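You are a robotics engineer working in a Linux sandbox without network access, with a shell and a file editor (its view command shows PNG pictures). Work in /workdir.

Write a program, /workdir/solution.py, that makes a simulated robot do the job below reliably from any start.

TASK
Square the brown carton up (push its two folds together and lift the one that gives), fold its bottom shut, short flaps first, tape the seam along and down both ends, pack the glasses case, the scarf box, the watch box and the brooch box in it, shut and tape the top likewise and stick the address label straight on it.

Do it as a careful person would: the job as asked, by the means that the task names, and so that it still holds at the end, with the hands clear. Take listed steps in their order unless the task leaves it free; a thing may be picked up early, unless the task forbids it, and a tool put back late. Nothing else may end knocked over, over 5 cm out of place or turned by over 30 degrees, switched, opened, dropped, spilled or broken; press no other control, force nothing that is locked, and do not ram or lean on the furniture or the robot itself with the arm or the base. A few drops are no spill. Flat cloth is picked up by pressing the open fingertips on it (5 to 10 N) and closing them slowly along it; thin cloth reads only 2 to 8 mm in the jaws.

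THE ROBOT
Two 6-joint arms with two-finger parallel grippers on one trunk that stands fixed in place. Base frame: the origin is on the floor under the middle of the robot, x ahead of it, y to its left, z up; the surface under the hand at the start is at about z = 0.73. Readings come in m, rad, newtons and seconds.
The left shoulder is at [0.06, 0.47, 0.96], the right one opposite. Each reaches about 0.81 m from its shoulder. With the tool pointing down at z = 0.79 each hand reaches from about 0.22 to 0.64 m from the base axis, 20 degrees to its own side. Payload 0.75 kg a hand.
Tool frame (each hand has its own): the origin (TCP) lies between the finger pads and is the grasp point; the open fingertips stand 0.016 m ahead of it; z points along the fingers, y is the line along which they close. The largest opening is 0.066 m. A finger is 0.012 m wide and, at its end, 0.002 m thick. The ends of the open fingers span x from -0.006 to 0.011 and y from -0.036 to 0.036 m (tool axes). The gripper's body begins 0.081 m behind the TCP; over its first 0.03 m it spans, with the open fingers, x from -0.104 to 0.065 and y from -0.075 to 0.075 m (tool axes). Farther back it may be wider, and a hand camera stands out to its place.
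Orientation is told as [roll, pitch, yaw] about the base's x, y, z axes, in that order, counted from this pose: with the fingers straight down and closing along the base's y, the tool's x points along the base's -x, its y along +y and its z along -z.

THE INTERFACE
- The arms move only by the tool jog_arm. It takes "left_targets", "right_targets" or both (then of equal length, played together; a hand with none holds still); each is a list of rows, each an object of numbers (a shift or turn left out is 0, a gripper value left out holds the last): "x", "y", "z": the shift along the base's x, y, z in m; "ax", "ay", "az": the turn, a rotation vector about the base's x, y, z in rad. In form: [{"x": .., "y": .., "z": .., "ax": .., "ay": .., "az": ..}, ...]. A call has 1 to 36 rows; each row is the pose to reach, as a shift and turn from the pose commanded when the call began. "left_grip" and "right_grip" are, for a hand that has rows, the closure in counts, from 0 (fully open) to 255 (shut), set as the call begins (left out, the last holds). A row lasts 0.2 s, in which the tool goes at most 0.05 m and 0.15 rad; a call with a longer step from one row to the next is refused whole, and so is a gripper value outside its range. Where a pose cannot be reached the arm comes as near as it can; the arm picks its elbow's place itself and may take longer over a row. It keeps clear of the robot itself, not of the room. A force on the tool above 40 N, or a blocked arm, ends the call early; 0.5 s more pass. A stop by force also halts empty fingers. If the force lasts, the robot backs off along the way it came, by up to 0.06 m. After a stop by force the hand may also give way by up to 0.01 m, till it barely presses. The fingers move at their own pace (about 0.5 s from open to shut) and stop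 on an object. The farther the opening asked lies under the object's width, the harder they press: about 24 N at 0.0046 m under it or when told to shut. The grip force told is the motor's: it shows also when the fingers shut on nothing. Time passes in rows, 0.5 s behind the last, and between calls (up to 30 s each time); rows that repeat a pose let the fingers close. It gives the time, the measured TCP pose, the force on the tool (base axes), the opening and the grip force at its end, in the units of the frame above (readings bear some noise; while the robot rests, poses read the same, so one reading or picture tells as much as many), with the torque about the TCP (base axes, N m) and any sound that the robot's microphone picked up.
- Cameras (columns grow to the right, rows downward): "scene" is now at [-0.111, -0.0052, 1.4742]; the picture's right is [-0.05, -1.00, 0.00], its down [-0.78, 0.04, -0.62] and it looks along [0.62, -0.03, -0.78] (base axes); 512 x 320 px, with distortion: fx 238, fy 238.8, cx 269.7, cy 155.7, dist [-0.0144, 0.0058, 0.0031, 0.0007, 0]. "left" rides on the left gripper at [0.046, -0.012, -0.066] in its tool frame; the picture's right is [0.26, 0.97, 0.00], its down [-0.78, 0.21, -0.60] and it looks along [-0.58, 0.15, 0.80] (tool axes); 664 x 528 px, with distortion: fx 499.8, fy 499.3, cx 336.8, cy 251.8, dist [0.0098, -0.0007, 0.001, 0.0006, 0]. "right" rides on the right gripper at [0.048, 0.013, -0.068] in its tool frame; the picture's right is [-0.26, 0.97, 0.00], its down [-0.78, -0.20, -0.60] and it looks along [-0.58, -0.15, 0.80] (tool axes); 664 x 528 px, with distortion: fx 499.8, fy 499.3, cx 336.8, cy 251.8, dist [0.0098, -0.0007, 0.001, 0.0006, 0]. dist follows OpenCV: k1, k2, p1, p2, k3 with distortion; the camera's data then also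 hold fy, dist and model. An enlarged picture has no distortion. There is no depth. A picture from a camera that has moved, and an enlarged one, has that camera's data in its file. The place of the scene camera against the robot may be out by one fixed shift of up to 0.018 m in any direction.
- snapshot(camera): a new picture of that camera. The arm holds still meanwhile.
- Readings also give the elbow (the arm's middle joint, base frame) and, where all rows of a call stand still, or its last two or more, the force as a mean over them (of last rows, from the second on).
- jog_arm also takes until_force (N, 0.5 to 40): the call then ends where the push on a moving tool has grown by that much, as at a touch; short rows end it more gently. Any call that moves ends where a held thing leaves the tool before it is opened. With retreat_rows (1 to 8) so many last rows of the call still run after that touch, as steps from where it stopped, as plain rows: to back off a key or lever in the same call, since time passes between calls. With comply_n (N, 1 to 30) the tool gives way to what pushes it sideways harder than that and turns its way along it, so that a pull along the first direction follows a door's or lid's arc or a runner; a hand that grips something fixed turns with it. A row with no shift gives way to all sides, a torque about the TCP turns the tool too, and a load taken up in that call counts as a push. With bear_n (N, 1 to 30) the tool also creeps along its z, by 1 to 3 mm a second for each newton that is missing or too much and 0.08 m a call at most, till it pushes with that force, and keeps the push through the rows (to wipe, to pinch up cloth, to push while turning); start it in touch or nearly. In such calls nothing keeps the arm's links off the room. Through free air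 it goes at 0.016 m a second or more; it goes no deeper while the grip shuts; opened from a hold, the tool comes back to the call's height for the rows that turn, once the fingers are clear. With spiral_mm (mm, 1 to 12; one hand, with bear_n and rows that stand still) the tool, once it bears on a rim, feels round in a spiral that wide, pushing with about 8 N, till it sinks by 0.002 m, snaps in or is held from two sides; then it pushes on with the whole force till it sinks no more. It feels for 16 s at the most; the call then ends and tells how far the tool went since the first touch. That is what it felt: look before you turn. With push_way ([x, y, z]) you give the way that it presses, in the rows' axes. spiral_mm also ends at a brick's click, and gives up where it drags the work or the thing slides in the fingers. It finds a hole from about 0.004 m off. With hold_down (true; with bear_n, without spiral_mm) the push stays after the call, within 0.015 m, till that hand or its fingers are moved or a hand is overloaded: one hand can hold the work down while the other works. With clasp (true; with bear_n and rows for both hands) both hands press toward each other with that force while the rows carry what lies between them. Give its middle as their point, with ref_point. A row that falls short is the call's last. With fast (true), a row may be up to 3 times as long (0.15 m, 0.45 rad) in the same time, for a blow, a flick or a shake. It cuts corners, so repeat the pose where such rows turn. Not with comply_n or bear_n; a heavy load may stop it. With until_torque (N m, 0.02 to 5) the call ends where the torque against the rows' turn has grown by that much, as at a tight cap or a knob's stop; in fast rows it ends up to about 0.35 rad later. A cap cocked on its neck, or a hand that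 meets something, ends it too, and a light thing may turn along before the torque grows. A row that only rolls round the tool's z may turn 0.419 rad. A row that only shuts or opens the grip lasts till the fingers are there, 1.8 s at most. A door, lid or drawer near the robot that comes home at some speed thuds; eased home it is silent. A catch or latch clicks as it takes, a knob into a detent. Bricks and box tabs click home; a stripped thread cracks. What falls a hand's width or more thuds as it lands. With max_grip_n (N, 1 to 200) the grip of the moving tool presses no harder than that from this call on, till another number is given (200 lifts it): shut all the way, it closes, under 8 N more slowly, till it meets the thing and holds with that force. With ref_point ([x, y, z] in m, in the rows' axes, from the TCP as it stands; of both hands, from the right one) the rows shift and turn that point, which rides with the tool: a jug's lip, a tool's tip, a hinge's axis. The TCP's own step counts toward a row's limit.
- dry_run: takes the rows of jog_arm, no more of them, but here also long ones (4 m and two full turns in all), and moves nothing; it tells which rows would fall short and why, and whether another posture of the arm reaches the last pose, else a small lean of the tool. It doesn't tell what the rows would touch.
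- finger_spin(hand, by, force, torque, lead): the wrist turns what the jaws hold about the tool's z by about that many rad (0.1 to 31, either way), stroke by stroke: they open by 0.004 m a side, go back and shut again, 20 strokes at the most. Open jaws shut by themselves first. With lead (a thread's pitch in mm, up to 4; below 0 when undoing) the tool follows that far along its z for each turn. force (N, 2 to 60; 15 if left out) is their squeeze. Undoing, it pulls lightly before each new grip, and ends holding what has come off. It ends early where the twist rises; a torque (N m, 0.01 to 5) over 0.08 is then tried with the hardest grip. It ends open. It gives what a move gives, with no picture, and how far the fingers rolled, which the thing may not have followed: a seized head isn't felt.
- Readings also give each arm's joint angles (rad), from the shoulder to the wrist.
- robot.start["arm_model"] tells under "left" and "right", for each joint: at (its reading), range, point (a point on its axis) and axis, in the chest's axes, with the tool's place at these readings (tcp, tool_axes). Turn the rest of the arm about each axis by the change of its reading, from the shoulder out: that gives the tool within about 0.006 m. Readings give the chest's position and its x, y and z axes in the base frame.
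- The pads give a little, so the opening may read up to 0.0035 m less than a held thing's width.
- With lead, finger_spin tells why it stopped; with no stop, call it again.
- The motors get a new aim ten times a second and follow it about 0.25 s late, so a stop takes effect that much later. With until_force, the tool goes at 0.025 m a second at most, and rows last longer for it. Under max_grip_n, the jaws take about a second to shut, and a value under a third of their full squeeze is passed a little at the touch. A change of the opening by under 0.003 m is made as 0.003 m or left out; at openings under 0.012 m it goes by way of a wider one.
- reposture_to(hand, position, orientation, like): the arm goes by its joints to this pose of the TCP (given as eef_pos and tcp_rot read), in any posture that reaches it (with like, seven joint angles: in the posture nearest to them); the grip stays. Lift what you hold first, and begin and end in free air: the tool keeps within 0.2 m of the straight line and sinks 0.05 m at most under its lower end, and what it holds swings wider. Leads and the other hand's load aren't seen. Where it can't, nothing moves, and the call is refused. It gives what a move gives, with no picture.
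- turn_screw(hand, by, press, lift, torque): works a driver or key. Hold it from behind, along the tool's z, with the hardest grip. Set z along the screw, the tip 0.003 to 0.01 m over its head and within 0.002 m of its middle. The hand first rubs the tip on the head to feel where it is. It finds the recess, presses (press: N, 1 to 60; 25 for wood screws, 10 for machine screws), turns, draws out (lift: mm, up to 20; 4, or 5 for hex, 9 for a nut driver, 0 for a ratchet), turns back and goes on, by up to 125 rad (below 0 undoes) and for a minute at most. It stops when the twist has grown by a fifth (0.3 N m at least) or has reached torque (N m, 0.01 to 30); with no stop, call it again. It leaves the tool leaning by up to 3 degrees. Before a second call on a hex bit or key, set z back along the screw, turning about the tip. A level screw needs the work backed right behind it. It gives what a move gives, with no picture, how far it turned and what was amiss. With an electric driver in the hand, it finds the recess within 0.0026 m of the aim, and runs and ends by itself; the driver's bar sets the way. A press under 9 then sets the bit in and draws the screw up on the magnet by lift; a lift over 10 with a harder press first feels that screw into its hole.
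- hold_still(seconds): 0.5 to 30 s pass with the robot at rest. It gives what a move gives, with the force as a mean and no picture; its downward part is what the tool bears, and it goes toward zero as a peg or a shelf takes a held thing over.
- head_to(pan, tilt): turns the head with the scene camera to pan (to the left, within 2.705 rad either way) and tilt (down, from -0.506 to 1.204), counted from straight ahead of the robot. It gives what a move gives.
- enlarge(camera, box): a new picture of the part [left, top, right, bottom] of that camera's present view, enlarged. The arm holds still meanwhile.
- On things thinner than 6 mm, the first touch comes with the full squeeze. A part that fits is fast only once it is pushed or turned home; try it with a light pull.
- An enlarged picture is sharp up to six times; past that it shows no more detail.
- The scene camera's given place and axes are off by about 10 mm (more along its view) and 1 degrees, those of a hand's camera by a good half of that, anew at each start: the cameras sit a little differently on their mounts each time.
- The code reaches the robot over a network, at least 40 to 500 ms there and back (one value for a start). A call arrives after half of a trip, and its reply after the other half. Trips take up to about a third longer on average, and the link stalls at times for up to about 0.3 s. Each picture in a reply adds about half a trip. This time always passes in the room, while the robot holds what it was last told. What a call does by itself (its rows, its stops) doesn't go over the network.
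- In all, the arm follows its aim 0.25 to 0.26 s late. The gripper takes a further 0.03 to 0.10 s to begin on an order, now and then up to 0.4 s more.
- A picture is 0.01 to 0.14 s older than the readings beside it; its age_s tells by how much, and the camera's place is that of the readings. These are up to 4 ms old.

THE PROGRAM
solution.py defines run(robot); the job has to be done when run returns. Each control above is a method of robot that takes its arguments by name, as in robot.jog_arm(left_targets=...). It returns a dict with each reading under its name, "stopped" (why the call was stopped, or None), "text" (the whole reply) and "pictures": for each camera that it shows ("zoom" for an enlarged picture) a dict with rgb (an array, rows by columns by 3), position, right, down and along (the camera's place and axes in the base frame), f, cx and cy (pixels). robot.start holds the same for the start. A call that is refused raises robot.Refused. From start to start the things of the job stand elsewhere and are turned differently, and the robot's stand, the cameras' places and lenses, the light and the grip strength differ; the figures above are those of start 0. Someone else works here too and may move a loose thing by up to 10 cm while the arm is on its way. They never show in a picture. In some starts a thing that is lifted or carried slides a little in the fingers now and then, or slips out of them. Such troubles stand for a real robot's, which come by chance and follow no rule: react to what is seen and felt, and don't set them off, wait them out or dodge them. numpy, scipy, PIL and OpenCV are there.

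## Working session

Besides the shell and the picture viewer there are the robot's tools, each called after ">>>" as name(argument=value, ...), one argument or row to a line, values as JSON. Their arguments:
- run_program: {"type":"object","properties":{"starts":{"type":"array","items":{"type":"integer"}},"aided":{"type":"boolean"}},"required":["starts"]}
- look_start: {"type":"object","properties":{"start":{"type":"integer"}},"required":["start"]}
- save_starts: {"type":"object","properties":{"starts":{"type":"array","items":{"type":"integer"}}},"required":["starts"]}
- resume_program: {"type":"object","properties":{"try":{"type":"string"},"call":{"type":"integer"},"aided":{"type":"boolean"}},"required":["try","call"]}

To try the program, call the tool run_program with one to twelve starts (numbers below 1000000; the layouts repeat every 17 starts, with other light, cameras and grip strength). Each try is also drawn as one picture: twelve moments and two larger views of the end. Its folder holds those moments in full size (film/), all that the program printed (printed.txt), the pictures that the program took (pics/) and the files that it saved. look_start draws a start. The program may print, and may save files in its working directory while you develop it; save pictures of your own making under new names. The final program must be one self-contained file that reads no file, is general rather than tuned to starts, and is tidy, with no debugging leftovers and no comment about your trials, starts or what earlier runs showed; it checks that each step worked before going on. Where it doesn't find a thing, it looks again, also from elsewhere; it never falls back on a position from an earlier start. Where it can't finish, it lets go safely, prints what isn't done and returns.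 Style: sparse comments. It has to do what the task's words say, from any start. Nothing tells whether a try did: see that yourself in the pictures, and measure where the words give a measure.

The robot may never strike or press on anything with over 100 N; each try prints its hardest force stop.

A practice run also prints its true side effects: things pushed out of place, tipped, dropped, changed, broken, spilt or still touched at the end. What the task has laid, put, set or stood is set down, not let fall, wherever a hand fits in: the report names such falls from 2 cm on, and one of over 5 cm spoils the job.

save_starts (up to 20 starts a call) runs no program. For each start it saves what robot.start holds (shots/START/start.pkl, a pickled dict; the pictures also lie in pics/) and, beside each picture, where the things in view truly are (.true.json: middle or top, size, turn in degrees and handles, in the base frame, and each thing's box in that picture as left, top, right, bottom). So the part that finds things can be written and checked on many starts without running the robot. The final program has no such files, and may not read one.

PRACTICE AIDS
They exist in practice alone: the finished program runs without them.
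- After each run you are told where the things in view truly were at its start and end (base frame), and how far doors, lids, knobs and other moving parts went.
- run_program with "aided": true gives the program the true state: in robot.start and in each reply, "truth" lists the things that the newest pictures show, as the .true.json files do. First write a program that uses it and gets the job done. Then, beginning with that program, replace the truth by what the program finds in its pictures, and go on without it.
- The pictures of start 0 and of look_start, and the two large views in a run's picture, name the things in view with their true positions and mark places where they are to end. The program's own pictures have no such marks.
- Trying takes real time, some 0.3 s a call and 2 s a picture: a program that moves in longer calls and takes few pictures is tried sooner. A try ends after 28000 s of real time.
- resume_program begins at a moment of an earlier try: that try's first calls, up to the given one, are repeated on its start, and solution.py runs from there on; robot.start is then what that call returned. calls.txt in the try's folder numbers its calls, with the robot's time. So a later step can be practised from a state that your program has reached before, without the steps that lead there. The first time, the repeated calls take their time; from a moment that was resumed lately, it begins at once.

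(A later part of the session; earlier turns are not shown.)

```bash
cd /workdir && cat src/40_seeing.py src/45_things.py
```

```text
# Seeing: a thing is a set of convex parts, and it is where their outline covers most of its colour

# log(red / green) and log(blue / green), counted from those of the table
TINTS = {"table": (0, 0), "carton": (0.1, -0.12), "tape": (0.31, -0.68), "red": (0.9, 0.1), "white": (-0.13, 0.21),
         "glasses case": (-0.86, 0.18), "scarf box": (0.02, -0.69), "watch box": (-0.36, 0.61), "brooch box": (0.19, 0.28)}


def tint(rgb):
    r, g, b = np.moveaxis(np.log(rgb.astype(np.float32) + 4), -1, 0)
    return np.stack([r - g, b - g, np.maximum(np.maximum(r, g), b)], -1)


def table_tint(views):
    """The table is the palest of the large warm areas."""
    grid = plane(vec(0.3, -0.6, TABLE), X * 0.006, Y * 0.006, 65, 170)
    t = np.vstack([tint(v.sample(grid)[v.sees(grid)]) for v in views])
    t = t[(abs(t[:, 0] - 0.18) < 0.2) & (abs(t[:, 0] - t[:, 1] - 0.5) < 0.3) & (t[:, 2] > 4.3)]
    warmth = t[:, 0] - t[:, 1]
    mode = np.percentile(warmth, 25)
    for _ in range(6):
        near = abs(warmth - mode) < 0.07
        mode = np.median(warmth[near])
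    return np.median(t[near], 0)


def evidence(rig, view, colours, against=None):
    """For each pixel: 1 for these colours, -1 for those against them and 0 for the rest, the robot and the floor."""
    if view.shares is None:
        t = tint(cv2.GaussianBlur(view.rgb, (0, 0), 0.7)) - rig.table_tint[view.name]
        d = np.linalg.norm(t[:, :, None, :2] - vec(list(TINTS.values())).astype(np.float32), axis=-1)
        shares = np.exp((d.min(-1, keepdims=True) - d) / 0.04)
        shares /= shares.sum(-1, keepdims=True)
        # Grain and shade leave this mix of the two tints alone, so it tells card from table.
        card = 0.5 + 0.5 * np.tanh((cv2.GaussianBlur(t[..., 0] + 0.45 * t[..., 1], (0, 0), 1) - 0.023) / 0.011)
        shares[..., :2] = shares[..., :2].sum(-1, keepdims=True) * np.dstack([1 - card, card])
        grey = (d[..., list(TINTS).index("white")] < 0.25) & (t[..., 2] < -0.6)
        dark = cv2.dilate((grey | (t[..., 2] < -1.5)).astype(np.uint8), np.ones((3, 3), np.uint8))
        view.shares = dict(zip(TINTS, np.moveaxis(shares * (1 - dark[..., None]), -1, 0)))
        for pale in ("table", "white"):
            view.shares[pale] *= np.clip((t[..., 2] + 0.8) / 0.25, 0, 1)
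    against = [c for c in TINTS if c not in colours] if against is None else against
    found = sum(view.shares[c] for c in colours) - sum(view.shares[c] for c in against)
    if "carton" in colours:
        x = np.linspace(rig.edge + 0.002, rig.edge - 0.15, 2)
        found[outline(view, [vec([(a, b, TABLE) for a in x for b in (-0.7, 0.4)])]) > 0] = 0
    return found.astype(np.float32)


def outline(view, parts):
    mask = np.zeros(view.rgb.shape[:2], np.uint8)
    uv = np.round(view.pixel(np.vstack(parts)) * 16).astype(np.int32)
    for points in np.split(uv, np.cumsum([len(p) for p in parts])[:-1]):
        cv2.fillConvexPoly(mask, cv2.convexHull(points), 1, shift=4)
    return mask


def fit(layers, start, spread, rounds=18, stay=0.0):
    """Layers are (view, evidence, shape). Gives the shapes' parameters that cover most evidence."""
    def worth(x):
        parts = {shape: shape(x) for _, _, shape in layers}
        total = 0.0
        for view, found, shape in layers:
            total += cv2.sumElems(cv2.copyTo(found, outline(view, parts[shape])))[0] * view.weight
        return total - stay * (((x - start) / spread) ** 2).sum()

    start, spread, rng = vec(start), vec(spread), np.random.default_rng(0)
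    mean, scatter = start, np.eye(len(start))
    weights = np.log(12.5 / np.arange(1, 13)) / np.log(12.5 / np.arange(1, 13)).sum()
    for _ in range(rounds):
        steps = rng.standard_normal((20 + len(start), len(start))) @ np.linalg.cholesky(scatter).T
        steps = np.vstack([steps, -steps])
        best = steps[np.argsort([-worth(mean + s * spread) for s in steps])[:12]]
        mean, scatter = mean + weights @ best * spread, 0.35 * scatter + 0.65 * (best.T * weights) @ best
    return mean


def likeness(view, found, parts):
    """How well an outline and the evidence agree, from 0 to 1, and which share of the outline is in view."""
    inside = outline(view, parts)
    reach = 2 * int(np.sqrt(inside.sum()) * 0.08 + 2) + 1
    ring = cv2.dilate(inside, np.ones((reach, reach), np.uint8)) > inside
    hit, miss, spill = found[inside > 0].clip(0).sum(), -found[inside > 0].clip(None, 0).sum(), found[ring].clip(0).sum()
    return hit / (hit + miss + spill + 1), (hit + miss) / (inside.sum() + 1) * view.sees(np.vstack(parts), 0).mean()


def edge_match(view, found, parts):
    """Which share of an outline has the colour just inside and not just outside, and which share of it can be judged."""
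    pixels = view.focal[0] / norm(np.vstack(parts).mean(0) - view.place)
    inside = outline(view, parts)
    depth = (cv2.distanceTransform(inside, cv2.DIST_L2, 3) - cv2.distanceTransform(1 - inside, cv2.DIST_L2, 3)) / pixels
    votes = (found * np.sign(depth))[(abs(depth) > 0.003) & (abs(depth) < 0.012)]
    return votes.clip(0).sum() / (abs(votes).sum() + 1), abs(votes).sum() / (len(votes) + 1) * view.sees(np.vstack(parts), 0).mean()


def patches(view, found, height, least):
    """The middles, at this height, of the patches of a colour that are at least so many square metres large."""
    mask = cv2.morphologyEx((found > 0.3).astype(np.uint8), cv2.MORPH_OPEN, np.ones((3, 3), np.uint8))
    _, _, stats, middles = cv2.connectedComponentsWithStats(mask)
    out = []
    for area, uv in sorted(zip(stats[1:, 4], middles[1:].tolist()), reverse=True):
        ray = view.axes @ np.r_[(uv - view.middle) / view.focal, 1]
        depth = (height - view.place[2]) / ray[2]
        if depth > 0 and area * (depth / view.focal[0]) ** 2 > least:
            out.append(view.place + ray * depth)
    return out


def prism(corners, *offsets):
    return np.vstack([vec(corners) + o for o in offsets])


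def slab(middle, yaw, length, width, low, high):
    corners = [middle[:2] + (heading(yaw) * a * length + heading(yaw + np.pi / 2) * b * width)[:2] / 2 for a in (-1, 1) for b in (-1, 1)]
    return prism(np.c_[corners, np.zeros(4)], Z * low, Z * high)


def table_edge(rig, view):
    """How near the table comes, as far as it is seen."""
    grid = plane(vec(0.15, -0.55, TABLE), X * 0.002, Y * 0.01, 130, 100)
    bright = tint(view.rgb)[..., 2] - rig.table_tint[view.name][2] > -0.45
    bare = view.sample(grid, evidence(rig, view, ["table"]) * bright) > 0.3
    share = (bare & view.sees(grid)).sum(1) / np.maximum(view.sees(grid).sum(1), 1)
    return 0.15 + 0.002 * np.argmax(share > 0.3)


# The things of the job

LONG, SHORT, WALL, FLAP, BOARD = 0.24, 0.17, 0.101, 0.085, 0.0035
SIZES = {"glasses case": (0.145, 0.05, 0.036), "scarf box": (0.125, 0.052, 0.03),
         "watch box": (0.066, 0.054, 0.04), "brooch box": (0.05, 0.05, 0.028), "address label": (0.114, 0.076, 0.075)}
ITEMS = list(SIZES)[:4]
CARTON = "carton", "flaps"
FLAT, SQUARE = rad(2), rad(90)
CORNERS = vec([(a, b, c) for a in (-1, 1) for b in (-1, 1) for c in (-1, 1)])
RING = vec([heading(a) for a in np.arange(24) * np.pi / 12])


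def rounded(half, radius):
    return np.vstack([CORNERS * (half - radius * cut) for cut in (*(1 - np.eye(3)), *(0.3 + 0.7 * np.eye(3)))])


class Sleeve:
    """The carton lying on its front wall: that wall's middle, the bearing of its left fold and how far it is opened."""

    name = "carton"

    def __init__(self, middle, yaw, angle):
        self.middle, self.yaw, self.angle = vec(middle[0], middle[1], TABLE), yaw, angle
        self.left, self.axis = heading(yaw), heading(yaw - np.pi / 2)
        self.rise = SHORT * (Z * np.sin(angle) - self.left * np.cos(angle))
        self.centre = self.middle + self.rise / 2 + Z * BOARD

    def parts(self):
        low = [self.middle + self.left * s * (LONG / 2 + BOARD * np.sin(self.angle)) for s in (-1, 1)]
        return [prism(low + [p + self.rise + Z * 2 * BOARD for p in low], *[self.axis * s * (WALL / 2 + FLAP) for s in (-1, 1)])]

    def blocks(self):
        half = (LONG + abs(self.rise @ self.left)) / 2 + BOARD
        return dict.fromkeys(CARTON, block(self.centre, self.yaw, half, WALL / 2 + FLAP, TABLE + self.rise[2] + 2 * BOARD))

    def skin(self):
        """Points on its end walls and along its upper ridge."""
        return vec([self.middle + self.left * a * LONG / 2 + self.rise * t + self.axis * s * (WALL / 2 + FLAP) + Z * BOARD
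                    for s in np.linspace(-1, 1, 10) for a, t in [(a, t) for a in (-1, 1) for t in (0, 0.2, 0.4, 0.7, 1)] + [(0, 0), (0, 1)]])


class Box:
    """The carton standing with an end up: middle, bearing of its long side and height of its rim.

    Its flaps, ahead, left, behind and right, are bent inward by so many degrees."""

    name = "carton"

    def __init__(self, middle, yaw, rim, flaps=(0, 0, 0, 0)):
        self.middle, self.yaw, self.rim, self.flaps = vec(middle[0], middle[1], 0), yaw, rim, vec(flaps)
        self.along, self.across = heading(yaw), heading(yaw + np.pi / 2)

    def at(self, along, across, up=0.0):
        return self.middle + self.along * along + self.across * across + Z * (self.rim + up)

    def near_yaw(self, yaw):
        halves = int(round((yaw - self.yaw) / np.pi))
        return Box(self.middle, self.yaw + halves * np.pi, self.rim, np.roll(self.flaps, 2 * halves))

    def bent(self, short, long):
        return Box(self.middle, self.yaw, self.rim, (short, long, short, long))

    def folded(self, angles):
        return Box(self.middle, self.yaw, self.rim, [angles.get(k, a) for k, a in enumerate(self.flaps)])

    def parts(self):
        parts = [slab(self.middle, self.yaw, LONG + 2 * BOARD, SHORT + 2 * BOARD, TABLE, self.rim)]
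        for k, a in enumerate(rad(self.flaps)):
            out, side = heading(self.yaw + k * np.pi / 2), heading(self.yaw + (k + 1) * np.pi / 2)
            depth, width = ((LONG, SHORT), (SHORT, LONG))[k % 2]
            hinge = self.at(0, 0, 0.004 * (k % 2 - 1)) + out * depth / 2
            edge = prism([hinge + side * s * (width / 2 - 0.002) for s in (-1, 1)], 0, BOARD * (out * np.cos(a) + Z * np.sin(a)))
            parts.append(prism(edge, 0, FLAP * (Z * np.cos(a) - out * np.sin(a))))
        return parts

    def blocks(self):
        a = rad(self.flaps)
        tops, out = FLAP * np.cos(np.clip(a, -1, np.pi / 2)) + 0.005, FLAP * np.sin(np.clip(-a, 0, 1)) + 0.005
        return {"carton": block(self.middle, self.yaw, LONG / 2 + out[::2].max(), SHORT / 2 + 0.005, self.rim + tops.max()),
                "flaps": block(self.middle, self.yaw, LONG / 2 + 0.005, SHORT / 2 + out[1::2].max(), self.rim + tops[1::2].max())}


class Item:
    """A thing that lies on the table with its long side along yaw; for the label, on its feeder."""

    def __init__(self, name, middle, yaw, size=None):
        self.name, self.middle, self.yaw, self.size = name, vec(middle[0], middle[1], TABLE), yaw, size or SIZES[name]
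        self.length, self.width, self.height = self.size
        self.period = np.pi / 2 if self.length == self.width else np.pi

    def moved(self, middle, yaw):
        return Item(self.name, middle, yaw, self.size)

    def skin(self):
        spots = vec([(u * self.length / 2, v * self.width / 2, 0.01) for u in np.linspace(-1, 1, 9) for v in (-1, 0, 1)])
        return self.middle + spots @ rz(self.yaw).T

    def parts(self, grow=0.0):
        half = vec(self.length, self.width, self.height * (self.name in ITEMS)) / 2 + grow
        points = rounded(half, 0.012) if self.name == "glasses case" else CORNERS * half
        return [self.middle + Z * (self.height - half[2] + grow) + points @ rz(self.yaw).T]

    def block(self, grow=0.0):
        return block(self.middle, self.yaw, self.length / 2 + grow, self.width / 2 + grow, TABLE + self.height + grow)

    def blocks(self):
        if self.name in ITEMS:
            return {self.name: self.block()}
        return {self.name: self.block(0.004), "feeder": block(self.middle + heading(self.yaw) * 0.026, self.yaw, 0.06, 0.06, TABLE + self.height)}


# The tape gun's axes: u from handle to roller, v toward the roll, w along the roller; its origin is in the roller.

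ROLLER = 0.0125
GUN_ROLL = prism(vec(-0.106, 0.061, 0) + 0.052 * RING, Z * 0.0245, -Z * 0.0245)
GUN_ROLLER = prism(ROLLER * RING[::2], Z * 0.024, -Z * 0.024)
GUN_HUB = vec(-0.106, 0.061, 0.024) + 0.0365 * RING
GUN_HANDLE = vec(-0.231, 0.037, 0) + rounded(vec(0.064, 0.011, 0.016), 0.004)


class Gun:
    """The tape gun lying on its side."""

    name = "tape gun"

    def __init__(self, origin, yaw):
        self.origin, self.yaw = vec(origin[0], origin[1], TABLE + 0.029), yaw
        self.middle = self.origin + rz(yaw) @ vec(-0.17, 0.045, 0)

    def parts(self, *which):
        return [self.origin + p @ rz(self.yaw).T for p in which or (GUN_ROLL, GUN_HANDLE)]

    def blocks(self):
        return {name: block(self.origin + rz(self.yaw) @ vec(u, v, 0), self.yaw + a, du, dv, TABLE + top) for name, u, v, a, du, dv, top in
                (("roll", -0.106, 0.061, 0, 0.053, 0.036, 0.058), ("roll's sides", -0.106, 0.061, 0, 0.036, 0.053, 0.058),
                 ("nose", -0.03, 0.022, -0.5, 0.05, 0.022, 0.058), ("handle", -0.231, 0.037, 0, 0.064, 0.012, 0.046))}


def carton_evidence(rig, view):
    return evidence(rig, view, ["carton"], ["table", "white"])


def spot_sleeve(rig, view, angles):
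    """Fits the lying carton, flat or beginning at these angles, and takes the best fit."""
    def build(x):
        return Sleeve(x, x[2], max(x[3], FLAT) if angle > FLAT else FLAT)

    found, best, score = carton_evidence(rig, view), None, 0.84
    for angle in angles:
        for p in patches(view, found, TABLE + SHORT / 2 * np.sin(angle), 0.015)[:1]:
            sleeve = build(fit([(view, found, lambda x: build(x).parts())],
                               (p[0], p[1] + SHORT / 2 * np.cos(angle), np.pi / 2, angle), (0.02, 0.02, 0.25, 0.25), 26))
            match, seen = edge_match(view, found, sleeve.parts())
            if match > score and seen > 0.3:
                best, score = sleeve, match + 0.01
        if score > 0.975:
            break
    return best


def spot_box(rig, views, guess, free):
    """Fits the carton's place and the free flaps, first near the guess and then farther off."""
    def build(x):
        flaps = guess.flaps.copy()
        flaps[free] = x[3:]
        return Box(x, x[2], guess.rim, flaps)

    def shape(x):
        return build(x).parts()

    layers = [(view, carton_evidence(rig, view), shape) for view in views]
    x = np.r_[guess.middle[:2], guess.yaw, guess.flaps[free]]
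    for reach in (0.008, 0.03, 0.008):
        x = fit(layers, x, np.r_[reach, reach, reach * 6, np.full(len(free), 8)], 18 + 2 * len(free), stay=8)
        if min(edge_match(*layers[0][:2], shape(x)) - vec(0.83, 0.3)) > 0:
            return build(x)
    return None


def item_evidence(rig, view, name):
    """The item's colour, with the print on it filled in. The standing carton may hide some of it."""
    if name in ITEMS:
        found = evidence(rig, view, [name], ["table", "carton", "white"]) - 0.3 * evidence(rig, view, set(ITEMS) - {name}, [])
        box = rig.things.get("carton")
        if isinstance(box, Box) and ((np.vstack(box.parts()) - view.place) @ view.axes[:, 2]).min() > 0.02:
            found[(outline(view, box.parts()) > 0) & (found < 0)] = 0
    else:
        bright = tint(view.rgb)[..., 2] > rig.table_tint[view.name][2] - 0.25
        found = np.where((evidence(rig, view, ["white"]) > 0) & bright, 1, -1).astype(np.float32)
    size = 2 * int(0.004 * view.focal[0] / (view.place[2] - TABLE)) + 3
    own = (found > 0.3).astype(np.uint8)
    return np.where(cv2.morphologyEx(own, cv2.MORPH_CLOSE, np.ones((size, size), np.uint8)) > own, np.float32(1), found)


def fit_item(view, found, guess, reach=0.005, stay=0.0):
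    """The item, how well it fits and how much of it is seen, and by how much its size seems off."""
    def shape(x):
        return guess.moved(x, x[2]).parts(x[3])

    x = fit([(view, found, shape)], (*guess.middle[:2], guess.yaw, 0), (reach, reach, 24 * reach, 0.001), stay=stay)
    return guess.moved(x, x[2]), likeness(view, found, shape(x)), abs(x[3])


def spot_item(rig, view, name):
    """Finds the best fit among the patches of the item's colour; failing a good one, also for the item on its side."""
    found, (length, width, height) = item_evidence(rig, view, name), SIZES[name]
    best, score = None, 0.8
    for size in [(length, width, height), (length, height, width)][:1 + (name in ITEMS)]:
        for p in patches(view, found, TABLE + size[2] * (0.7 if name in ITEMS else 1), length * width * 0.3)[:6]:
            guess = max((Item(name, p, a, size) for a in np.arange(-8, 8) * np.pi / 16),
                        key=lambda i: (found * outline(view, i.parts())).sum())
            item, (alike, seen), misfit = fit_item(view, found, guess)
            middle = outline(view, [slab(item.middle, item.yaw, 0.02, 0.02, TABLE + size[2], TABLE + size[2])]) > 0
            solid = name != "glasses case" or (middle.any() and found[middle].mean() > 0.7)
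            if solid and seen > 0.6 and misfit < (0.003 if name in ITEMS else 0.005) and alike - 20 * misfit > score:
                best, score = item.moved(item.middle, wrap(item.yaw, np.pi)), alike - 20 * misfit
        if score > 0.91:
            break
        score += 0.03
    return best


def gun_layers(rig, view, place):
    return [(view, evidence(rig, view, ["red", "tape"]), lambda x: place(x, GUN_ROLL, GUN_HANDLE)),
            (view, evidence(rig, view, ["red"]), lambda x: place(x, GUN_HUB, GUN_HANDLE))]


def spot_gun(rig, view, guess=None):
    def build(x):
        return Gun(x[:2] + (rz(x[2]) @ vec(0.17, -0.045, 0))[:2], x[2])

    layers = gun_layers(rig, view, lambda x, *which: build(x).parts(*which))
    if guess:
        starts = [(*guess.middle[:2], guess.yaw)]
    else:
        reds = patches(view, layers[1][1], TABLE + 0.045, 0.001)[:4]
        starts = [(*(a + b)[:2] / 2, bearing(a - b) - 0.19) for a in reds for b in reds if 0.08 < norm(a - b) < 0.17]
    for start in starts:
        x = fit(layers, start, (0.006, 0.006, 0.06))
        if min(min(likeness(v, found, shape(x)) - vec(0.8, 0.3)) for v, found, shape in layers) > 0:
            return build(x)
    return None


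def spot_clutter(rig, view, known):
    """Blocks round whatever else is on the table: low things, and the upright leaflets at the back."""
    rest = 1 - cv2.dilate(outline(view, known), np.ones((7, 7), np.uint8))
    bare = evidence(rig, view, ["table", "carton"]) > 0.2
    grid = plane(vec(rig.edge + 0.02, -0.56, TABLE + 0.008), X * 0.004, Y * 0.004, int((0.95 - rig.edge) / 0.004), 280)
    taken = (view.sample(grid, (rest * ~bare).astype(np.uint8)) > 0) & view.sees(grid)
    taken = cv2.morphologyEx(taken.astype(np.uint8), cv2.MORPH_OPEN, np.ones((3, 3), np.uint8))
    blocks = {}
    for k, contour in enumerate(cv2.findContours(taken, cv2.RETR_EXTERNAL, cv2.CHAIN_APPROX_SIMPLE)[0]):
        (col, row), (width, depth), angle = cv2.minAreaRect(contour)
        tall = contour[:, 0, 1].max() == len(taken) - 1
        if width * depth > 60:
            blocks[f"clutter {k}"] = block(grid[0, 0] + 0.004 * vec(row, col, 0), -rad(angle), depth * 0.002, width * 0.002,
                                           TABLE + (0.26 if tall else 0.028))
    return blocks


def keep(rig, thing):
    rig.blocks.update(thing.blocks())
    rig.things[thing.name] = thing
    return thing


def find_sleeve(rig, point, angles, free=()):
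    return keep(rig, rig.search("carton", lambda view: spot_sleeve(rig, view, angles), point, 2.6, free))


def find_box(rig, guess, flaps=(), free=()):
    return keep(rig, rig.search("carton", lambda view: spot_box(rig, [view], guess, list(flaps)), guess.at(0, 0, -0.03), 2.4, free))


def find_item(rig, name, point=vec(0.43, 0.13, TABLE), free=()):
    rough = rig.search(name, lambda view: spot_item(rig, view, name), point, 3, free)
    return keep(rig, spot_item(rig, rig.zoom(rough.middle + Z * rough.height, 6), name) or rough)


def find_gun(rig, point=vec(0.45, -0.55, TABLE), free=()):
    return keep(rig, rig.search("tape gun", lambda view: spot_gun(rig, view), point, 3.2, free))


def review_items(rig):
    """Brings the places of the items that still lie on the table up to date, as far as they are in view."""
    view = rig.zoom(vec(0.45, 0.1, TABLE), 2.8)
    for name in set(ITEMS) & set(rig.things):
        keep(rig, spot_item(rig, view, name) or rig.things[name])


def apart(a, b):
    """How far a thing's outline has moved."""
    return norm(a.middle - b.middle) + 0.08 * abs(wrap(a.yaw - b.yaw, np.pi))


def approach(thing, hover, find, within=0.006):
    """Brings the hands over a thing and looks again, until it is still where they are."""
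    hover(thing)
    for _ in range(4):
        before, thing = thing, find(thing)
        hover(thing)
        if apart(before, thing) < within:
            return thing
    raise Failed("the thing does not stay where it is seen")


def take_stock(rig):
    """Calibrates the arms and cameras, and finds everything on the table."""
    views, spots = [], None
    for shift in (0, 0.12):
        views += survey(rig, shift)
        spots = calibrate(rig, views)
        if spots is not None:
            break
    else:
        raise Failed("the cameras do not agree on what they see")
    rig.table_tint = {name: table_tint([v for v in views if v.name == name]) for name in rig.askew}
    view = rig.zoom(vec(0.45, -0.02, TABLE), 1.7)
    rig.edge = table_edge(rig, view)
    sleeve = find_sleeve(rig, vec(0.43, -0.22, TABLE), (FLAT, SQUARE), HANDS)
    things = [rig.search(name, lambda v: spot_item(rig, v, name), vec(0.45, 0.13, TABLE), 2.8, HANDS) for name in SIZES]
    logo = block(sleeve.middle - sleeve.left * SHORT, sleeve.yaw, 0.075, 0.03, TABLE + 0.0135)
    level(rig, views + [view], spots, [logo] + [t.block() for t in things])
    things = [keep(rig, t) for t in things] + [find_sleeve(rig, sleeve.centre, (FLAT, SQUARE), HANDS), find_gun(rig, free=HANDS)]
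    feeder = rig.blocks["feeder"]
    known = [p for t in things for p in t.parts()] + [slab(feeder, feeder[2], 0.125, 0.125, TABLE, feeder[5])]
    rig.blocks.update(spot_clutter(rig, view, known))
    del rig.blocks["unseen"], rig.blocks["back"]
```

```bash
cd /workdir && cat src/50_carton.py
```

```text
# Handling the carton

HOLD = -0.05
HIGH_RIM, LOW_RIM = TABLE + FLAP + WALL + 0.001, TABLE + WALL + 0.002


def free_place(rig, x, y, yaw, rim, flaps=(0, 0, 0, 0), play=0.04):
    """The carton as near this place as the things round it allow."""
    edge = vec([(a, b, 0) for a in np.linspace(-1, 1, 9) for b in np.linspace(-1, 1, 7)]) * (LONG / 2 + BOARD, SHORT / 2 + BOARD, 0)
    foot, others = edge @ rz(rad(yaw)).T + vec(x, y, TABLE), rig.others("table", *CARTON)
    moves = [vec(a, b, 0) for a, b in itertools.product(np.linspace(-play, play, 9), repeat=2)]
    move = max(moves, key=lambda m: min(gap_to_blocks(foot + m, 0, others), 0.014) - 0.15 * norm(m)
               + min(foot[:, 0].min() + m[0] - rig.edge + 0.03, 0))
    return Box(vec(x, y, 0) + move, rad(yaw), rim, flaps)


def roomiest(hand, ways, enough=0.3):
    """Of several ways for a hand, the one that keeps its joints farthest from their ends."""
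    def worth(way):
        q = vec([inverse(hand, *pose) for pose in way])
        jump = abs(np.diff(q, axis=0)).max() if len(q) > 1 else 0
        return min(min(slack(hand, pose) for pose in way), enough) - (jump > 2) - 0.02 * abs(q[:, 5]).max() * (enough > 0.2)
    return max(ways, key=worth)


def pusher(sleeve, angle, push=0.0, press=0.0, clear=0.0, above=0.0):
    """The right hand with its fingers' sides on the fold that rises.

    As the walls stand up it leans over them and bears down with one finger's edge, so that the carton does not slide."""
    left, a = sleeve.left, rad(angle)
    corner = sleeve.middle - left * (LONG / 2 + clear) + SHORT * (Z * np.sin(a) - left * np.cos(a)) + Z * (2 * BOARD + above)
    roll, slope = rad(np.interp(angle, (45, 85), (0, 45))), rad(np.interp(angle, (20, 45, 95, 135), (6, 25, 72, 64)))
    taper = np.arctan(0.2 * np.cos(roll) + 0.46 * np.sin(roll))
    normal = left * np.cos(slope) - Z * np.sin(slope)
    R = turn(normal * rad(np.interp(angle, (70, 135), (0, -30)))) @ facing(slanted(-left, np.degrees(slope - taper)), left) @ rz(-roll)
    back = np.interp(angle, (0, 60, 90), (0.01, 0.015, 0.028))
    point = vec(0.0075 + 0.2 * back, (0.016 + 0.46 * back) * min(roll * 4, 1), 0.016 - back)
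    return pressing("right", (corner - R @ point, R), unit(sleeve.middle + left * LONG / 2 - corner) * push + normal * press, corner)


def stopper(sleeve, push=0.0, press=0.0, clear=0.0, above=0.0, tilt=21):
    """The left hand with its tips on the table and their corners against the fold that stays down, as high as its crease."""
    point = sleeve.middle + sleeve.left * (LONG / 2 + clear) + Z * (BOARD + above)
    R = facing(slanted(-sleeve.left, tilt), -sleeve.left)
    return pressing("left", (point - R @ vec(0.009, 0, 0.0155), R), -sleeve.left * push - Z * press, point)


def room_to_square(rig, sleeve):
    """The least gap between the other things and the hands or the carton, if it is squared here."""
    others = rig.others("table", *CARTON)
    upright = clasping(sleeve.middle + Z * 0.11 - sleeve.axis * 0.02, sleeve.left, LONG / 2 + 0.03, -sleeve.axis, np.eye(3), 0 * Z)
    reach = [slack("left", stopper(sleeve, clear=0.01, above=0.07)), *[slack(h, upright[h]) for h in HANDS],
             *[slack("right", pusher(sleeve, *at)) for at in ((2,), (135,), (82, 0, 0, 0, 0.07))]]
    return min((min(reach) - 0.06) * 0.1, clearance("left", stopper(sleeve, clear=0.008), others, hand_points(0.012)),
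               clearance("right", pusher(sleeve, 2, clear=0.008), others, hand_points(0.03)),
               *[gap_to_blocks(Sleeve(sleeve.middle, sleeve.yaw, rad(a)).skin(), 0, others) for a in (2, 20, 45, 90, 135)],
               (sleeve.middle[0] - rig.edge - 0.085) * 0.2)


def better_place(rig, sleeve):
    """Where the flat carton can be dragged straight, with more room to square it; None if it has enough."""
    room, others = room_to_square(rig, sleeve), rig.others("table", "platform", *CARTON)
    if room > 0.001:
        return None
    least = min(gap_to_blocks(sleeve.skin(), 0, others), 0.002) - 0.002
    best, score = None, room + 0.002
    for move in itertools.product(np.arange(-0.14, 0.15, 0.01), np.arange(-0.1, 0.11, 0.01), [0]):
        cost = 0.04 * norm(move)
        if 0.012 - cost > score and gap_to_blocks(np.vstack([sleeve.skin() + vec(move) * t for t in (0.25, 0.5, 0.75, 1)]), 0, others) > least:
            place = Sleeve(sleeve.middle + move, sleeve.yaw, FLAT)
            worth = min(room_to_square(rig, place), 0.012) - cost
            if worth > score:
                best, score = place, worth
    return best


def drag(rig, sleeve, target):
    """Moves the flat carton with the right hand's fingertips pressed on its middle."""
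    def hand(middle, up=0.0, press=0.0):
        point = middle - sleeve.left * 0.09 + Z * (0.008 + up)
        return pressing("right", tip_at(point, facing(-Z, -sleeve.axis)), -Z * press, point)

    def miss():
        return (hand(target.middle)[0] - rig.pose("right")[0]) * (1, 1, 0)

    rig.go("right", hand(sleeve.middle, 0.05 + sleeve.rise[2]), grip=FULL)
    if apart(find_sleeve(rig, sleeve.centre, [sleeve.angle], HANDS), sleeve) > 0.01:
        return
    rig.go("right", hand(sleeve.middle, 0.012 + sleeve.rise[2]))
    rig.line("right", hand(sleeve.middle), hand(sleeve.middle, 0, 6), hand(target.middle, 0, 6), speed=0.007, rest=1)
    beyond = 0 * Z
    for _ in range(3):
        if norm(miss()) > 0.003 and norm(beyond) < 0.04:
            beyond = beyond + miss() * min(1, 0.02 / norm(miss()))
            rig.line("right", hand(target.middle + beyond, 0, 6), speed=0.007, rest=1)
    reached = target.middle - miss()
    rig.line("right", hand(reached, 0, 6), hand(reached), hand(reached, 0.06), speed=0.012)


def raise_walls(rig, sleeve, tilt):
    """Pushes the two folds together and lifts the right one until the walls stand. Tells whether they did."""
    def hands(s, above):
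        return {"left": stopper(s, 0, 0, 0.006, above, tilt), "right": pusher(s, np.degrees(s.angle), 0, 0, 0.006, above)}

    def squeeze(*steps, **options):
        rig.lead([{"left": stopper(s, 0.8 * push, 3, tilt=tilt), "right": pusher(s, max(a, angle), push if angle < 10 else min(push, 6))}
                  for a, push in steps], **options)
        return norm(rig.tip("left") - rig.tip("right"))

    rig.travel(hands(sleeve, 0.07), grips={"left": 0.012, "right": 0.03})
    s = find_sleeve(rig, sleeve.centre, [sleeve.angle], HANDS)
    if apart(s, sleeve) > 0.008:
        return False
    angle, most = np.degrees(s.angle), min(15, 6.5 / (s.middle[0] - 0.29 * s.left[0] - 0.06))
    rig.travel(hands(s, 0.02))
    rig.lead([hands(s, 0.006)], speed=0.015)
    rig.settle(*HANDS, within=0.001)
    rig.lead([{"left": stopper(s, 0, 1, 0.004, tilt=tilt), "right": pusher(s, angle, clear=0.004)}], speed=0.005, rest=1)
    squeeze((2, 3), (5, 5), speed=0.006, rest=1)
    span = squeeze((5, most), speed=0.003, rest=7)
    rig.note("squeezed")
    shrunk = span - squeeze((10, most), (18, 10), (28, 7), speed=0.006, rest=1)
    rig.note(f"raised {shrunk * 1000:.0f}")
    if shrunk < 0.005 and angle < 10:
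        squeeze((5, 6), (2, 2), speed=0.01)
        rig.lead([hands(s, 0.003), hands(s, 0.06)], speed=0.01)
        return False
    rig.lead([{"left": stopper(s, back, max(0, 3 - 200 * up), clear, up, lean), "right": pusher(s, max(a, angle), push, press)}
              for a, push, press, back, clear, up, lean in
              ((45, 5, 0, 3, 0, 0, tilt), (60, 2, 2, 2, 0, 0, tilt), (73, 0, 4, 1.5, 0, 0.012, 27), (84, 0, 4, 1, 0, 0.035, 35),
               (95, 0, 4, 0.5, 0.008, 0.05, 40))], speed=0.01, rest=2)
    rig.note("stood")
    rig.line("left", stopper(s, 0, 0, 0.04, 0.07, 40), stopper(s, 0, 0, 0.1, 0.15, 34), stopper(s, 0, 0, 0.2, 0.2))
    return True


def overbend(rig, sleeve, seconds):
    """Bends the walls past square for a while, so that they spring back to square."""
    rig.note("alone")
    rig.line("right", *[pusher(sleeve, a, 0, 4) for a in (100, 110, 120, 128)], pusher(sleeve, 135, 0, 6), speed=0.012, rest=2)
    rig.note("overbent")
    rig.robot.hold_still(seconds=seconds)
    rig.line("right", *[pusher(sleeve, a, above=0.016 * min(1, (135 - a) / 25)) for a in (125, 110, 95, 85)],
             pusher(sleeve, 82, clear=0.04, above=0.07), speed=0.02)


def square_up(rig):
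    seconds, drags = 10, 0
    for tilt in (21, 21, 21, 25, 18, 21, 25, 18, 21, 25, 18, 21):
        sleeve = rig.things["carton"]
        if sleeve.angle > rad(85 if seconds < 30 else 80):
            return
        target = sleeve.angle < rad(35) and drags < 5 and better_place(rig, Sleeve(sleeve.middle, sleeve.yaw, FLAT))
        angles = FLAT, rad(15), rad(45), SQUARE
        try:
            if target:
                drags += 1
                drag(rig, sleeve, target)
            elif raise_walls(rig, sleeve, tilt):
                overbend(rig, rig.things["carton"], seconds)
                seconds, angles = min(2 * seconds, 30), angles[::-1]
        except Failed as trouble:
            print("Squaring again:", trouble)
            rig.withdraw(*HANDS)
        find_sleeve(rig, rig.things["carton"].centre, angles, HANDS)
    raise Failed("the carton does not open")


def clasping(centre, n, half, side, roll, offset, push=0.0):
    """Both hands' tips on two opposite walls: the shut left hand is the pivot, the open right one does the turning."""
    R = facing(n, roll @ side)
    axes = {"left": facing(slanted(heading(rad(-75)) - 1.5 * n, 81), -Z - 0.35 * X), "right": turn(R[:, 1] * -rad(10) * R[2, 0]) @ R}
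    out = {}
    for hand, R in axes.items():
        point, inward = centre + SIDE[hand] * n * half + roll @ offset, -SIDE[hand] * n
        corner = R @ vec(0.0045, 0, 0) + inward * 0.005 * abs(inward @ R[:, 0])
        out[hand] = pressing(hand, tip_at(point - corner, R), inward * push, point)
    return out


def clasp(rig, thing, find, grasp, half, target, target_axis, angle, lift):
    """Takes the carton between the hands, turns it about the line between them and sets it down.

    Grasp gives the carton's centre, the way to the left hand, the right hand's x and how far the tips are off the centre."""
    def hands(centre, n, gap, roll, push=0.0):
        swung = rz(bearing(n) - bearing(axis))
        return clasping(centre, n, half + gap, swung @ side, turn(n * roll), swung @ offset, push)

    def hover(thing):
        nonlocal middle, axis, side, offset
        middle, axis, side, offset = grasp(thing)
        rig.travel(hands(middle + Z * 0.04, axis, 0.03, 0), grips={"left": 0, "right": 0.06})

    push = 6
    middle, axis, side, offset = grasp(thing)
    middle, axis, side, offset = grasp(approach(thing, hover, find))
    rig.lead([hands(middle, axis, 0.012, 0)], speed=0.02)
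    rig.settle(*HANDS)
    rig.lead([hands(middle, axis, 0, 0, push)], speed=0.008, rest=1)
    rig.note("clasped")
    top = vec(target[0], target[1], lift)
    steps = [hands(middle + Z * 0.03, axis, 0, 0, push)]
    for t in np.linspace(0, 1, 1 + int(abs(angle) / rad(10)))[1:]:
        s = min(1, 0.3 + 0.7 * abs(angle) * t / rad(30))
        steps.append(hands(middle + (top - middle) * s, unit(axis + (target_axis - axis) * min(1, 2 * t)), 0, angle * t, push))
    rig.lead(steps, speed=0.02, swing=0.1, rest=1)
    rig.note("turned")
    rig.lead([hands(target, target_axis, 0, angle, push)], speed=0.012, rest=1)
    rig.note("down")
    rig.lead([hands(target, target_axis, 0.012, angle)], speed=0.01)
    rig.lead([hands(target + Z * 0.04, target_axis, 0.05, angle)])


def lying_grasp(sleeve):
    return sleeve.centre, sleeve.left, -sleeve.axis, Z * 0.018 - sleeve.axis * 0.022


def stand_on_top(rig, sleeve, place):
    """Stands the squared carton on its top flaps, with its long side from left to right."""
    clasp(rig, sleeve, lambda s: find_sleeve(rig, s.centre, [SQUARE], HANDS), lying_grasp, LONG / 2 + BOARD,
          vec(place[0], place[1], TABLE + FLAP + WALL / 2), Y, np.pi / 2, 0.91)
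    return find_box(rig, Box(place, np.pi / 2, TABLE + FLAP + WALL + 0.001), free=HANDS)


def turn_over(rig, box, place):
    clasp(rig, box, lambda b: find_box(rig, b, free=HANDS), lambda b: (b.at(0, 0, -WALL / 2), b.across, Z, -Z * 0.022), SHORT / 2 + BOARD,
          place.at(0, 0, 0.003 - WALL / 2), place.across, -np.pi, 0.925)
    return find_box(rig, place, free=HANDS)


def flap_way(hand, hinge, inward, arc, fingers, opening=FULL, side=1):
    """Poses that lead the leading fingertip round a hinge: (angle from upright, radius, force).

    The finger is on the flap's outside for side 1 and on its inside for side -1."""
    ways = []
    for sign in (1, -1):
        R = facing(fingers, sign * np.cross(Z, inward))
        finger = R @ vec(0.003, (opening / 2 + 0.001) * np.sign(R[:, 1] @ inward), 0.016)
        way = []
        for angle, radius, force in arc:
            out, onward = Z * np.cos(rad(angle)) + inward * np.sin(rad(angle)), inward * np.cos(rad(angle)) - Z * np.sin(rad(angle))
            point = hinge + out * radius - onward * BOARD * (side > 0)
            way.append(pressing(hand, (point - finger, R), onward * force * side, point))
        ways.append(way)
    return roomiest(hand, ways)


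def splay_long_flaps(rig):
    """Bends both long flaps outward, so that the hand fits between them. Their edges need not slide on the fingers."""
    def ways(box):
        out = {}
        for hand, tilt in (("left", 35), ("right", 25)):
            tips = [FLAP * heading(-rad(a)) - 0.018 * heading(-rad(max(a, tilt + 5))) for a in (-12, 0, 15, 30, 45, 60, 72, 82)]
            arc = [(np.degrees(bearing(t)), norm(t), 1.5 * (i > 1)) for i, t in enumerate(tips)]
            out[hand] = flap_way(hand, box.at(0, SIDE[hand] * SHORT / 2), -SIDE[hand] * box.across, arc,
                                 slanted(-SIDE[hand] * box.across, tilt) + box.along * 0.3 * (hand == "left"), 0.045, -1)
        return out

    def hover(box):
        rig.travel({h: (w[0][0] - w[0][1][:, 2] * 0.05, w[0][1]) for h, w in ways(box).items()}, grips=dict.fromkeys(HANDS, 0.045))

    for _ in range(3):
        box = approach(rig.things["carton"].near_yaw(0), hover, lambda b: find_box(rig, b, (1, 3), HANDS))
        rig.settle(*HANDS)
        rig.follow(ways(box), speed=0.012, rest=2)
        rig.note("splayed")
        rig.robot.hold_still(seconds=8)
        rig.follow({h: [w[-2], w[-3], (w[-3][0] + Z * 0.07, w[-3][1])] for h, w in ways(box).items()}, speed=0.015)
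        keep(rig, box.bent(0, -45))
        rig.park(*HANDS)
        box = find_box(rig, box.bent(0, -35), (1, 3), HANDS)
        if box.flaps[1::2].max() < -25:
            return
    raise Failed("the long flaps do not stay apart")


def fold_short_flaps(rig, packed):
    """Both short flaps at once, so that the carton stays put, and well past flat, so that they stay down.

    The open sleeve tends to shear under the push, which jams the flaps. Pushing a little off the middle holds it square."""
    depth, opening = (124, 0) if packed else (138, FULL)
    arc = [(-18, 0.11, 0) if packed else (-35, 0.075, 0), (-15, 0.055, 0)]
    arc += [(a, 0.045, 3) for a in range(0, depth - 4, 15)] + [(depth, 0.045, 5)]

    def ways(box):
        box = box.near_yaw(rad(130))
        fingers = {h: slanted(-SIDE[h] * box.along, 40) for h in HANDS}
        if packed:
            fingers = {"left": slanted(box.across - 0.5 * box.along, 38), "right": slanted(box.along, 8)}
        return {h: flap_way(h, box.at(SIDE[h] * LONG / 2, 0.03 if packed else SIDE[h] * aside, -0.004), -SIDE[h] * box.along,
                            arc, fingers[h], opening) for h in HANDS}

    def hover(box):
        rig.travel({h: w[0] for h, w in ways(box).items()}, grips=dict.fromkeys(HANDS, opening))

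    for aside in (0.008, 0.018, 0, 0.028):
        box = approach(rig.things["carton"], hover, lambda b: find_box(rig, b, free=HANDS))
        way = ways(box)
        rig.follow({h: w[1:2] for h, w in way.items()})
        rig.settle(*HANDS)
        rig.follow({h: w[2:9] for h, w in way.items()}, speed=0.01, rest=1)
        jammed = max(rig.pose(h)[0][2] - rig.aim[h][0][2] for h in HANDS) > 0.013
        fine(rig, f"level {jammed}")  #dev
        if not jammed:
            rig.follow({h: w[9:] for h, w in way.items()}, speed=0.01, rest=2)
            rig.note("bent")
            rig.robot.hold_still(seconds=10)
        rig.follow({h: [(rig.aim[h][0] + Z * 0.05, w[0][1]), (w[0][0] + Z * 0.03, w[0][1])] for h, w in way.items()}, speed=0.02)
        box = find_box(rig, box.folded({0: 30 if jammed else 75, 2: 30 if jammed else 75}), (0, 2), HANDS)
        rig.note(f"shorts {box.flaps.round()}")
        if box.flaps[::2].min() > 40 and not jammed:
            keep(rig, box.folded(dict.fromkeys((0, 2), 78 if packed else 88)))
            return
    raise Failed("the short flaps do not stay down")


def slide(rig, box, target, flap):
    """Pinches an upright flap, given by the way from the middle to it, and slides the carton to the target."""
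    def way(box):
        stages = [Box(box.middle + (target.middle - box.middle) * t, box.yaw + wrap(target.yaw - box.yaw) * t, box.rim)
                  for t in np.linspace(0, 1, 10)]
        return roomiest("right", [[(b.at(flap[0] * (LONG + BOARD) / 2, flap[1] * (SHORT + BOARD) / 2, FLAP - 0.022),
                                    facing(-Z, sign * (b.across if flap[0] else b.along))) for b in stages] for sign in (1, -1)])

    def hover(box):
        p, R = way(box)[0]
        rig.go("right", (p + Z * 0.06, R), grip=0.05)

    for _ in range(3):
        box = approach(box, hover, lambda b: find_box(rig, b, free=["right"]))
        rig.line("right", way(box)[0], speed=0.02)
        rig.settle("right")
        rig.grip("right", 0, max_grip_n=200)
        rig.line("right", *[(p + Z * 0.003, R) for p, R in way(box)], speed=0.012, swing=0.08)
        rig.settle("right")
        rig.note("swung")
        rig.grip("right", 0.04)
        rig.shift("right", Z * 0.06)
        box = find_box(rig, Box(target.middle, target.yaw, box.rim, box.flaps), free=["right"])
        if apart(box, target) < 0.016:
            return box
    raise Failed("the carton does not follow the hand")


def on_seam(box, along, across=0.0, up=0.0, force=0 * Z):
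    """The open left hand with its fingertips astride the seam."""
    way = unit(box.along - box.across)
    point = box.at(along, across, BOARD + 0.004 + up)
    return pressing("left", tip_at(point, facing(slanted(way, 42), -way)), force, point)


class Closing:
    """Folds both long flaps flat and leaves the left hand holding them down."""

    def __init__(self, rig):
        self.rig, self.box, self.force = rig, rig.things["carton"].near_yaw(0), 2.0

    def hand(self, hand, inward, up, push=0.0, press=0.0):
        """A hand with its leading fingertips so far inward of its flap's hinge and above it."""
        box = self.box
        if hand == "left":
            return on_seam(box, 0.035, SHORT / 2 + 0.031 - inward, up - BOARD, -box.across * push - Z * press)
        point = box.at(0.025, inward - SHORT / 2 - 0.008, up + 0.003)
        return pressing(hand, tip_at(point, facing(slanted(box.across, 35), box.across)), box.across * push - Z * press, point)

    def on_flap(self, hand, angle):
        radius = np.interp(angle, (44, 60), (0.07, 0.069 if hand == "left" else 0.062))
        sin, cos = np.sin(rad(angle)), np.cos(rad(angle))
        press = max(self.force * sin, np.interp(angle, (45, 60, 75, 90), (0, 2, 4, 8.5)))
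        return self.hand(hand, radius * sin - BOARD * cos, radius * cos + BOARD * sin, self.force * cos, press)

    def wedge(self, back, up, push=0.0):
        """The right hand across the short flaps, with its tips inside the left wall."""
        point = self.box.at(0, SHORT / 2 - 0.004 - back, up)
        return pressing("right", tip_at(point, facing(slanted(self.box.across, 56), -self.box.across)), self.box.across * push, point)

    def hover(self, box, poses):
        self.box = box
        self.rig.travel(poses(), grips=dict.fromkeys(HANDS, FULL))

    def approach(self, poses):
        approach(self.box, lambda box: self.hover(box, poses), lambda box: find_box(self.rig, box, free=HANDS))

    def bend(self, first, poses):
        """Bends flaps half way in, and pushes as hard as their creases turn out to need."""
        for angles in (range(first, 1, 15), [15], [30], [44], [44]):
            ways = {h: [poses(a)[h] for a in angles] for h in poses(0)}
            self.rig.follow(ways, speed=0.012, rest=1)
            push = self.rig.effort({h: -SIDE[h] * self.box.across for h in ways})
            self.force = np.clip(push / np.cos(rad(angles[-1])) + 0.3, 1.5, 7)
            print(f"   crease {angles[-1]} {self.force:.1f}", end="")  #dev

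    def lies_flat(self, *hands):
        tips = [(self.rig.tip(h) - self.box.at(0, 0)) @ rz(self.box.yaw) for h in hands]
        print("   tips", (vec(tips)[:, 1:] * 1000).round())  #dev
        if max(tip[2] for tip in tips) > 0.02 or max(abs(tip[1]) - 0.02 * (h == "left") for h, tip in zip(hands, tips)) > 0.058:
            raise Failed("a long flap does not go down")

    def both(self):
        self.approach(lambda: {h: self.hand(h, -0.035, 0.06) for h in HANDS})
        self.rig.settle(*HANDS)
        self.bend(-15, lambda a: {h: self.on_flap(h, a) for h in HANDS})
        self.rig.lead([{h: self.on_flap(h, a) for h in HANDS} for a in (60, 75, 90)], speed=0.01, rest=3)

    def left_first(self):
        """In the packed carton the short flaps stay half up, so the right hand holds them down for the left flap."""
        rig = self.rig
        self.approach(lambda: {"left": self.hand("left", -0.085, 0.055), "right": self.wedge(0.05, 0.11)})
        rig.line("right", self.wedge(0.012, 0.04), speed=0.02)
        rig.settle(*HANDS)
        rig.line("right", self.wedge(0.008, 0), self.wedge(0.002, -0.018), speed=0.01, rest=1)
        rig.note("wedged")
        self.bend(-45, lambda a: {"left": self.on_flap("left", a), "right": self.wedge(0.002, -0.018, self.force * np.cos(rad(a)) * (a > -45))})
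        rig.grip("right", 0.02, rest=6)
        rig.note("left half")
        rig.lead([{"left": self.on_flap("left", a), "right": self.wedge(back, up)} for a, back, up in
                  ((52, 0.015, -0.01), (60, 0.04, 0.005), (68, 0.075, 0.028), (76, 0.11, 0.06), (85, 0.14, 0.09), (90, 0.17, 0.12))], speed=0.012)
        rig.note("left flat")
        self.lies_flat("left")
        self.box = find_box(rig, self.box.folded({0: 90, 1: 90, 2: 90}), [3])

    def right_last(self):
        rig = self.rig
        rig.go("right", self.hand("right", -0.085, 0.055), grip=FULL)
        rig.line("left", self.hand("left", 0.065, BOARD, 0, 8), speed=0.01)
        self.bend(-45, lambda a: {"right": self.on_flap("right", a)})
        rig.line("right", *[self.on_flap("right", a) for a in (60, 75, 90)], speed=0.012, rest=3)

    def hold(self):
        """The left hand goes astride the seam and takes the right flap over."""
        rig = self.rig
        rig.note("folded")
        box = self.box = find_box(rig, self.box.bent(90, 90))
        self.lies_flat(*HANDS)
        rig.line("left", self.hand("left", 0.07, BOARD + 0.004, 0, 3), on_seam(box, HOLD + 0.015, 0.02, 0.005, -box.across - Z * 2),
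                 on_seam(box, HOLD, 0, 0.004, -box.across - Z * 2), speed=0.01, rest=1)
        rig.settle("left", within=0.006)
        rig.line("left", on_seam(box, HOLD, force=-Z * 9), speed=0.01, rest=1)
        rig.line("right", self.hand("right", 0.06, 0.04), self.hand("right", -0.03, 0.08))
        rig.note("held")
        box = find_box(rig, box)
        view = rig.zoom(box.at(0, 0), 3.2)
        gap = view.sample(plane(box.at(0, -0.04), box.along * 0.005, -box.across * 0.005, 7, 7), evidence(rig, view, ["carton"], []))
        print("   gap", gap.mean().round(2))  #dev
        if gap.mean() < 0.25:
            raise Failed("the right long flap does not stay down")


def fold_long_flaps(rig, packed):
    closing = Closing(rig)
    if packed and closing.box.flaps[1] < 40:
        closing.left_first()
        closing.right_last()
    else:
        closing.both()
    closing.hold()
```

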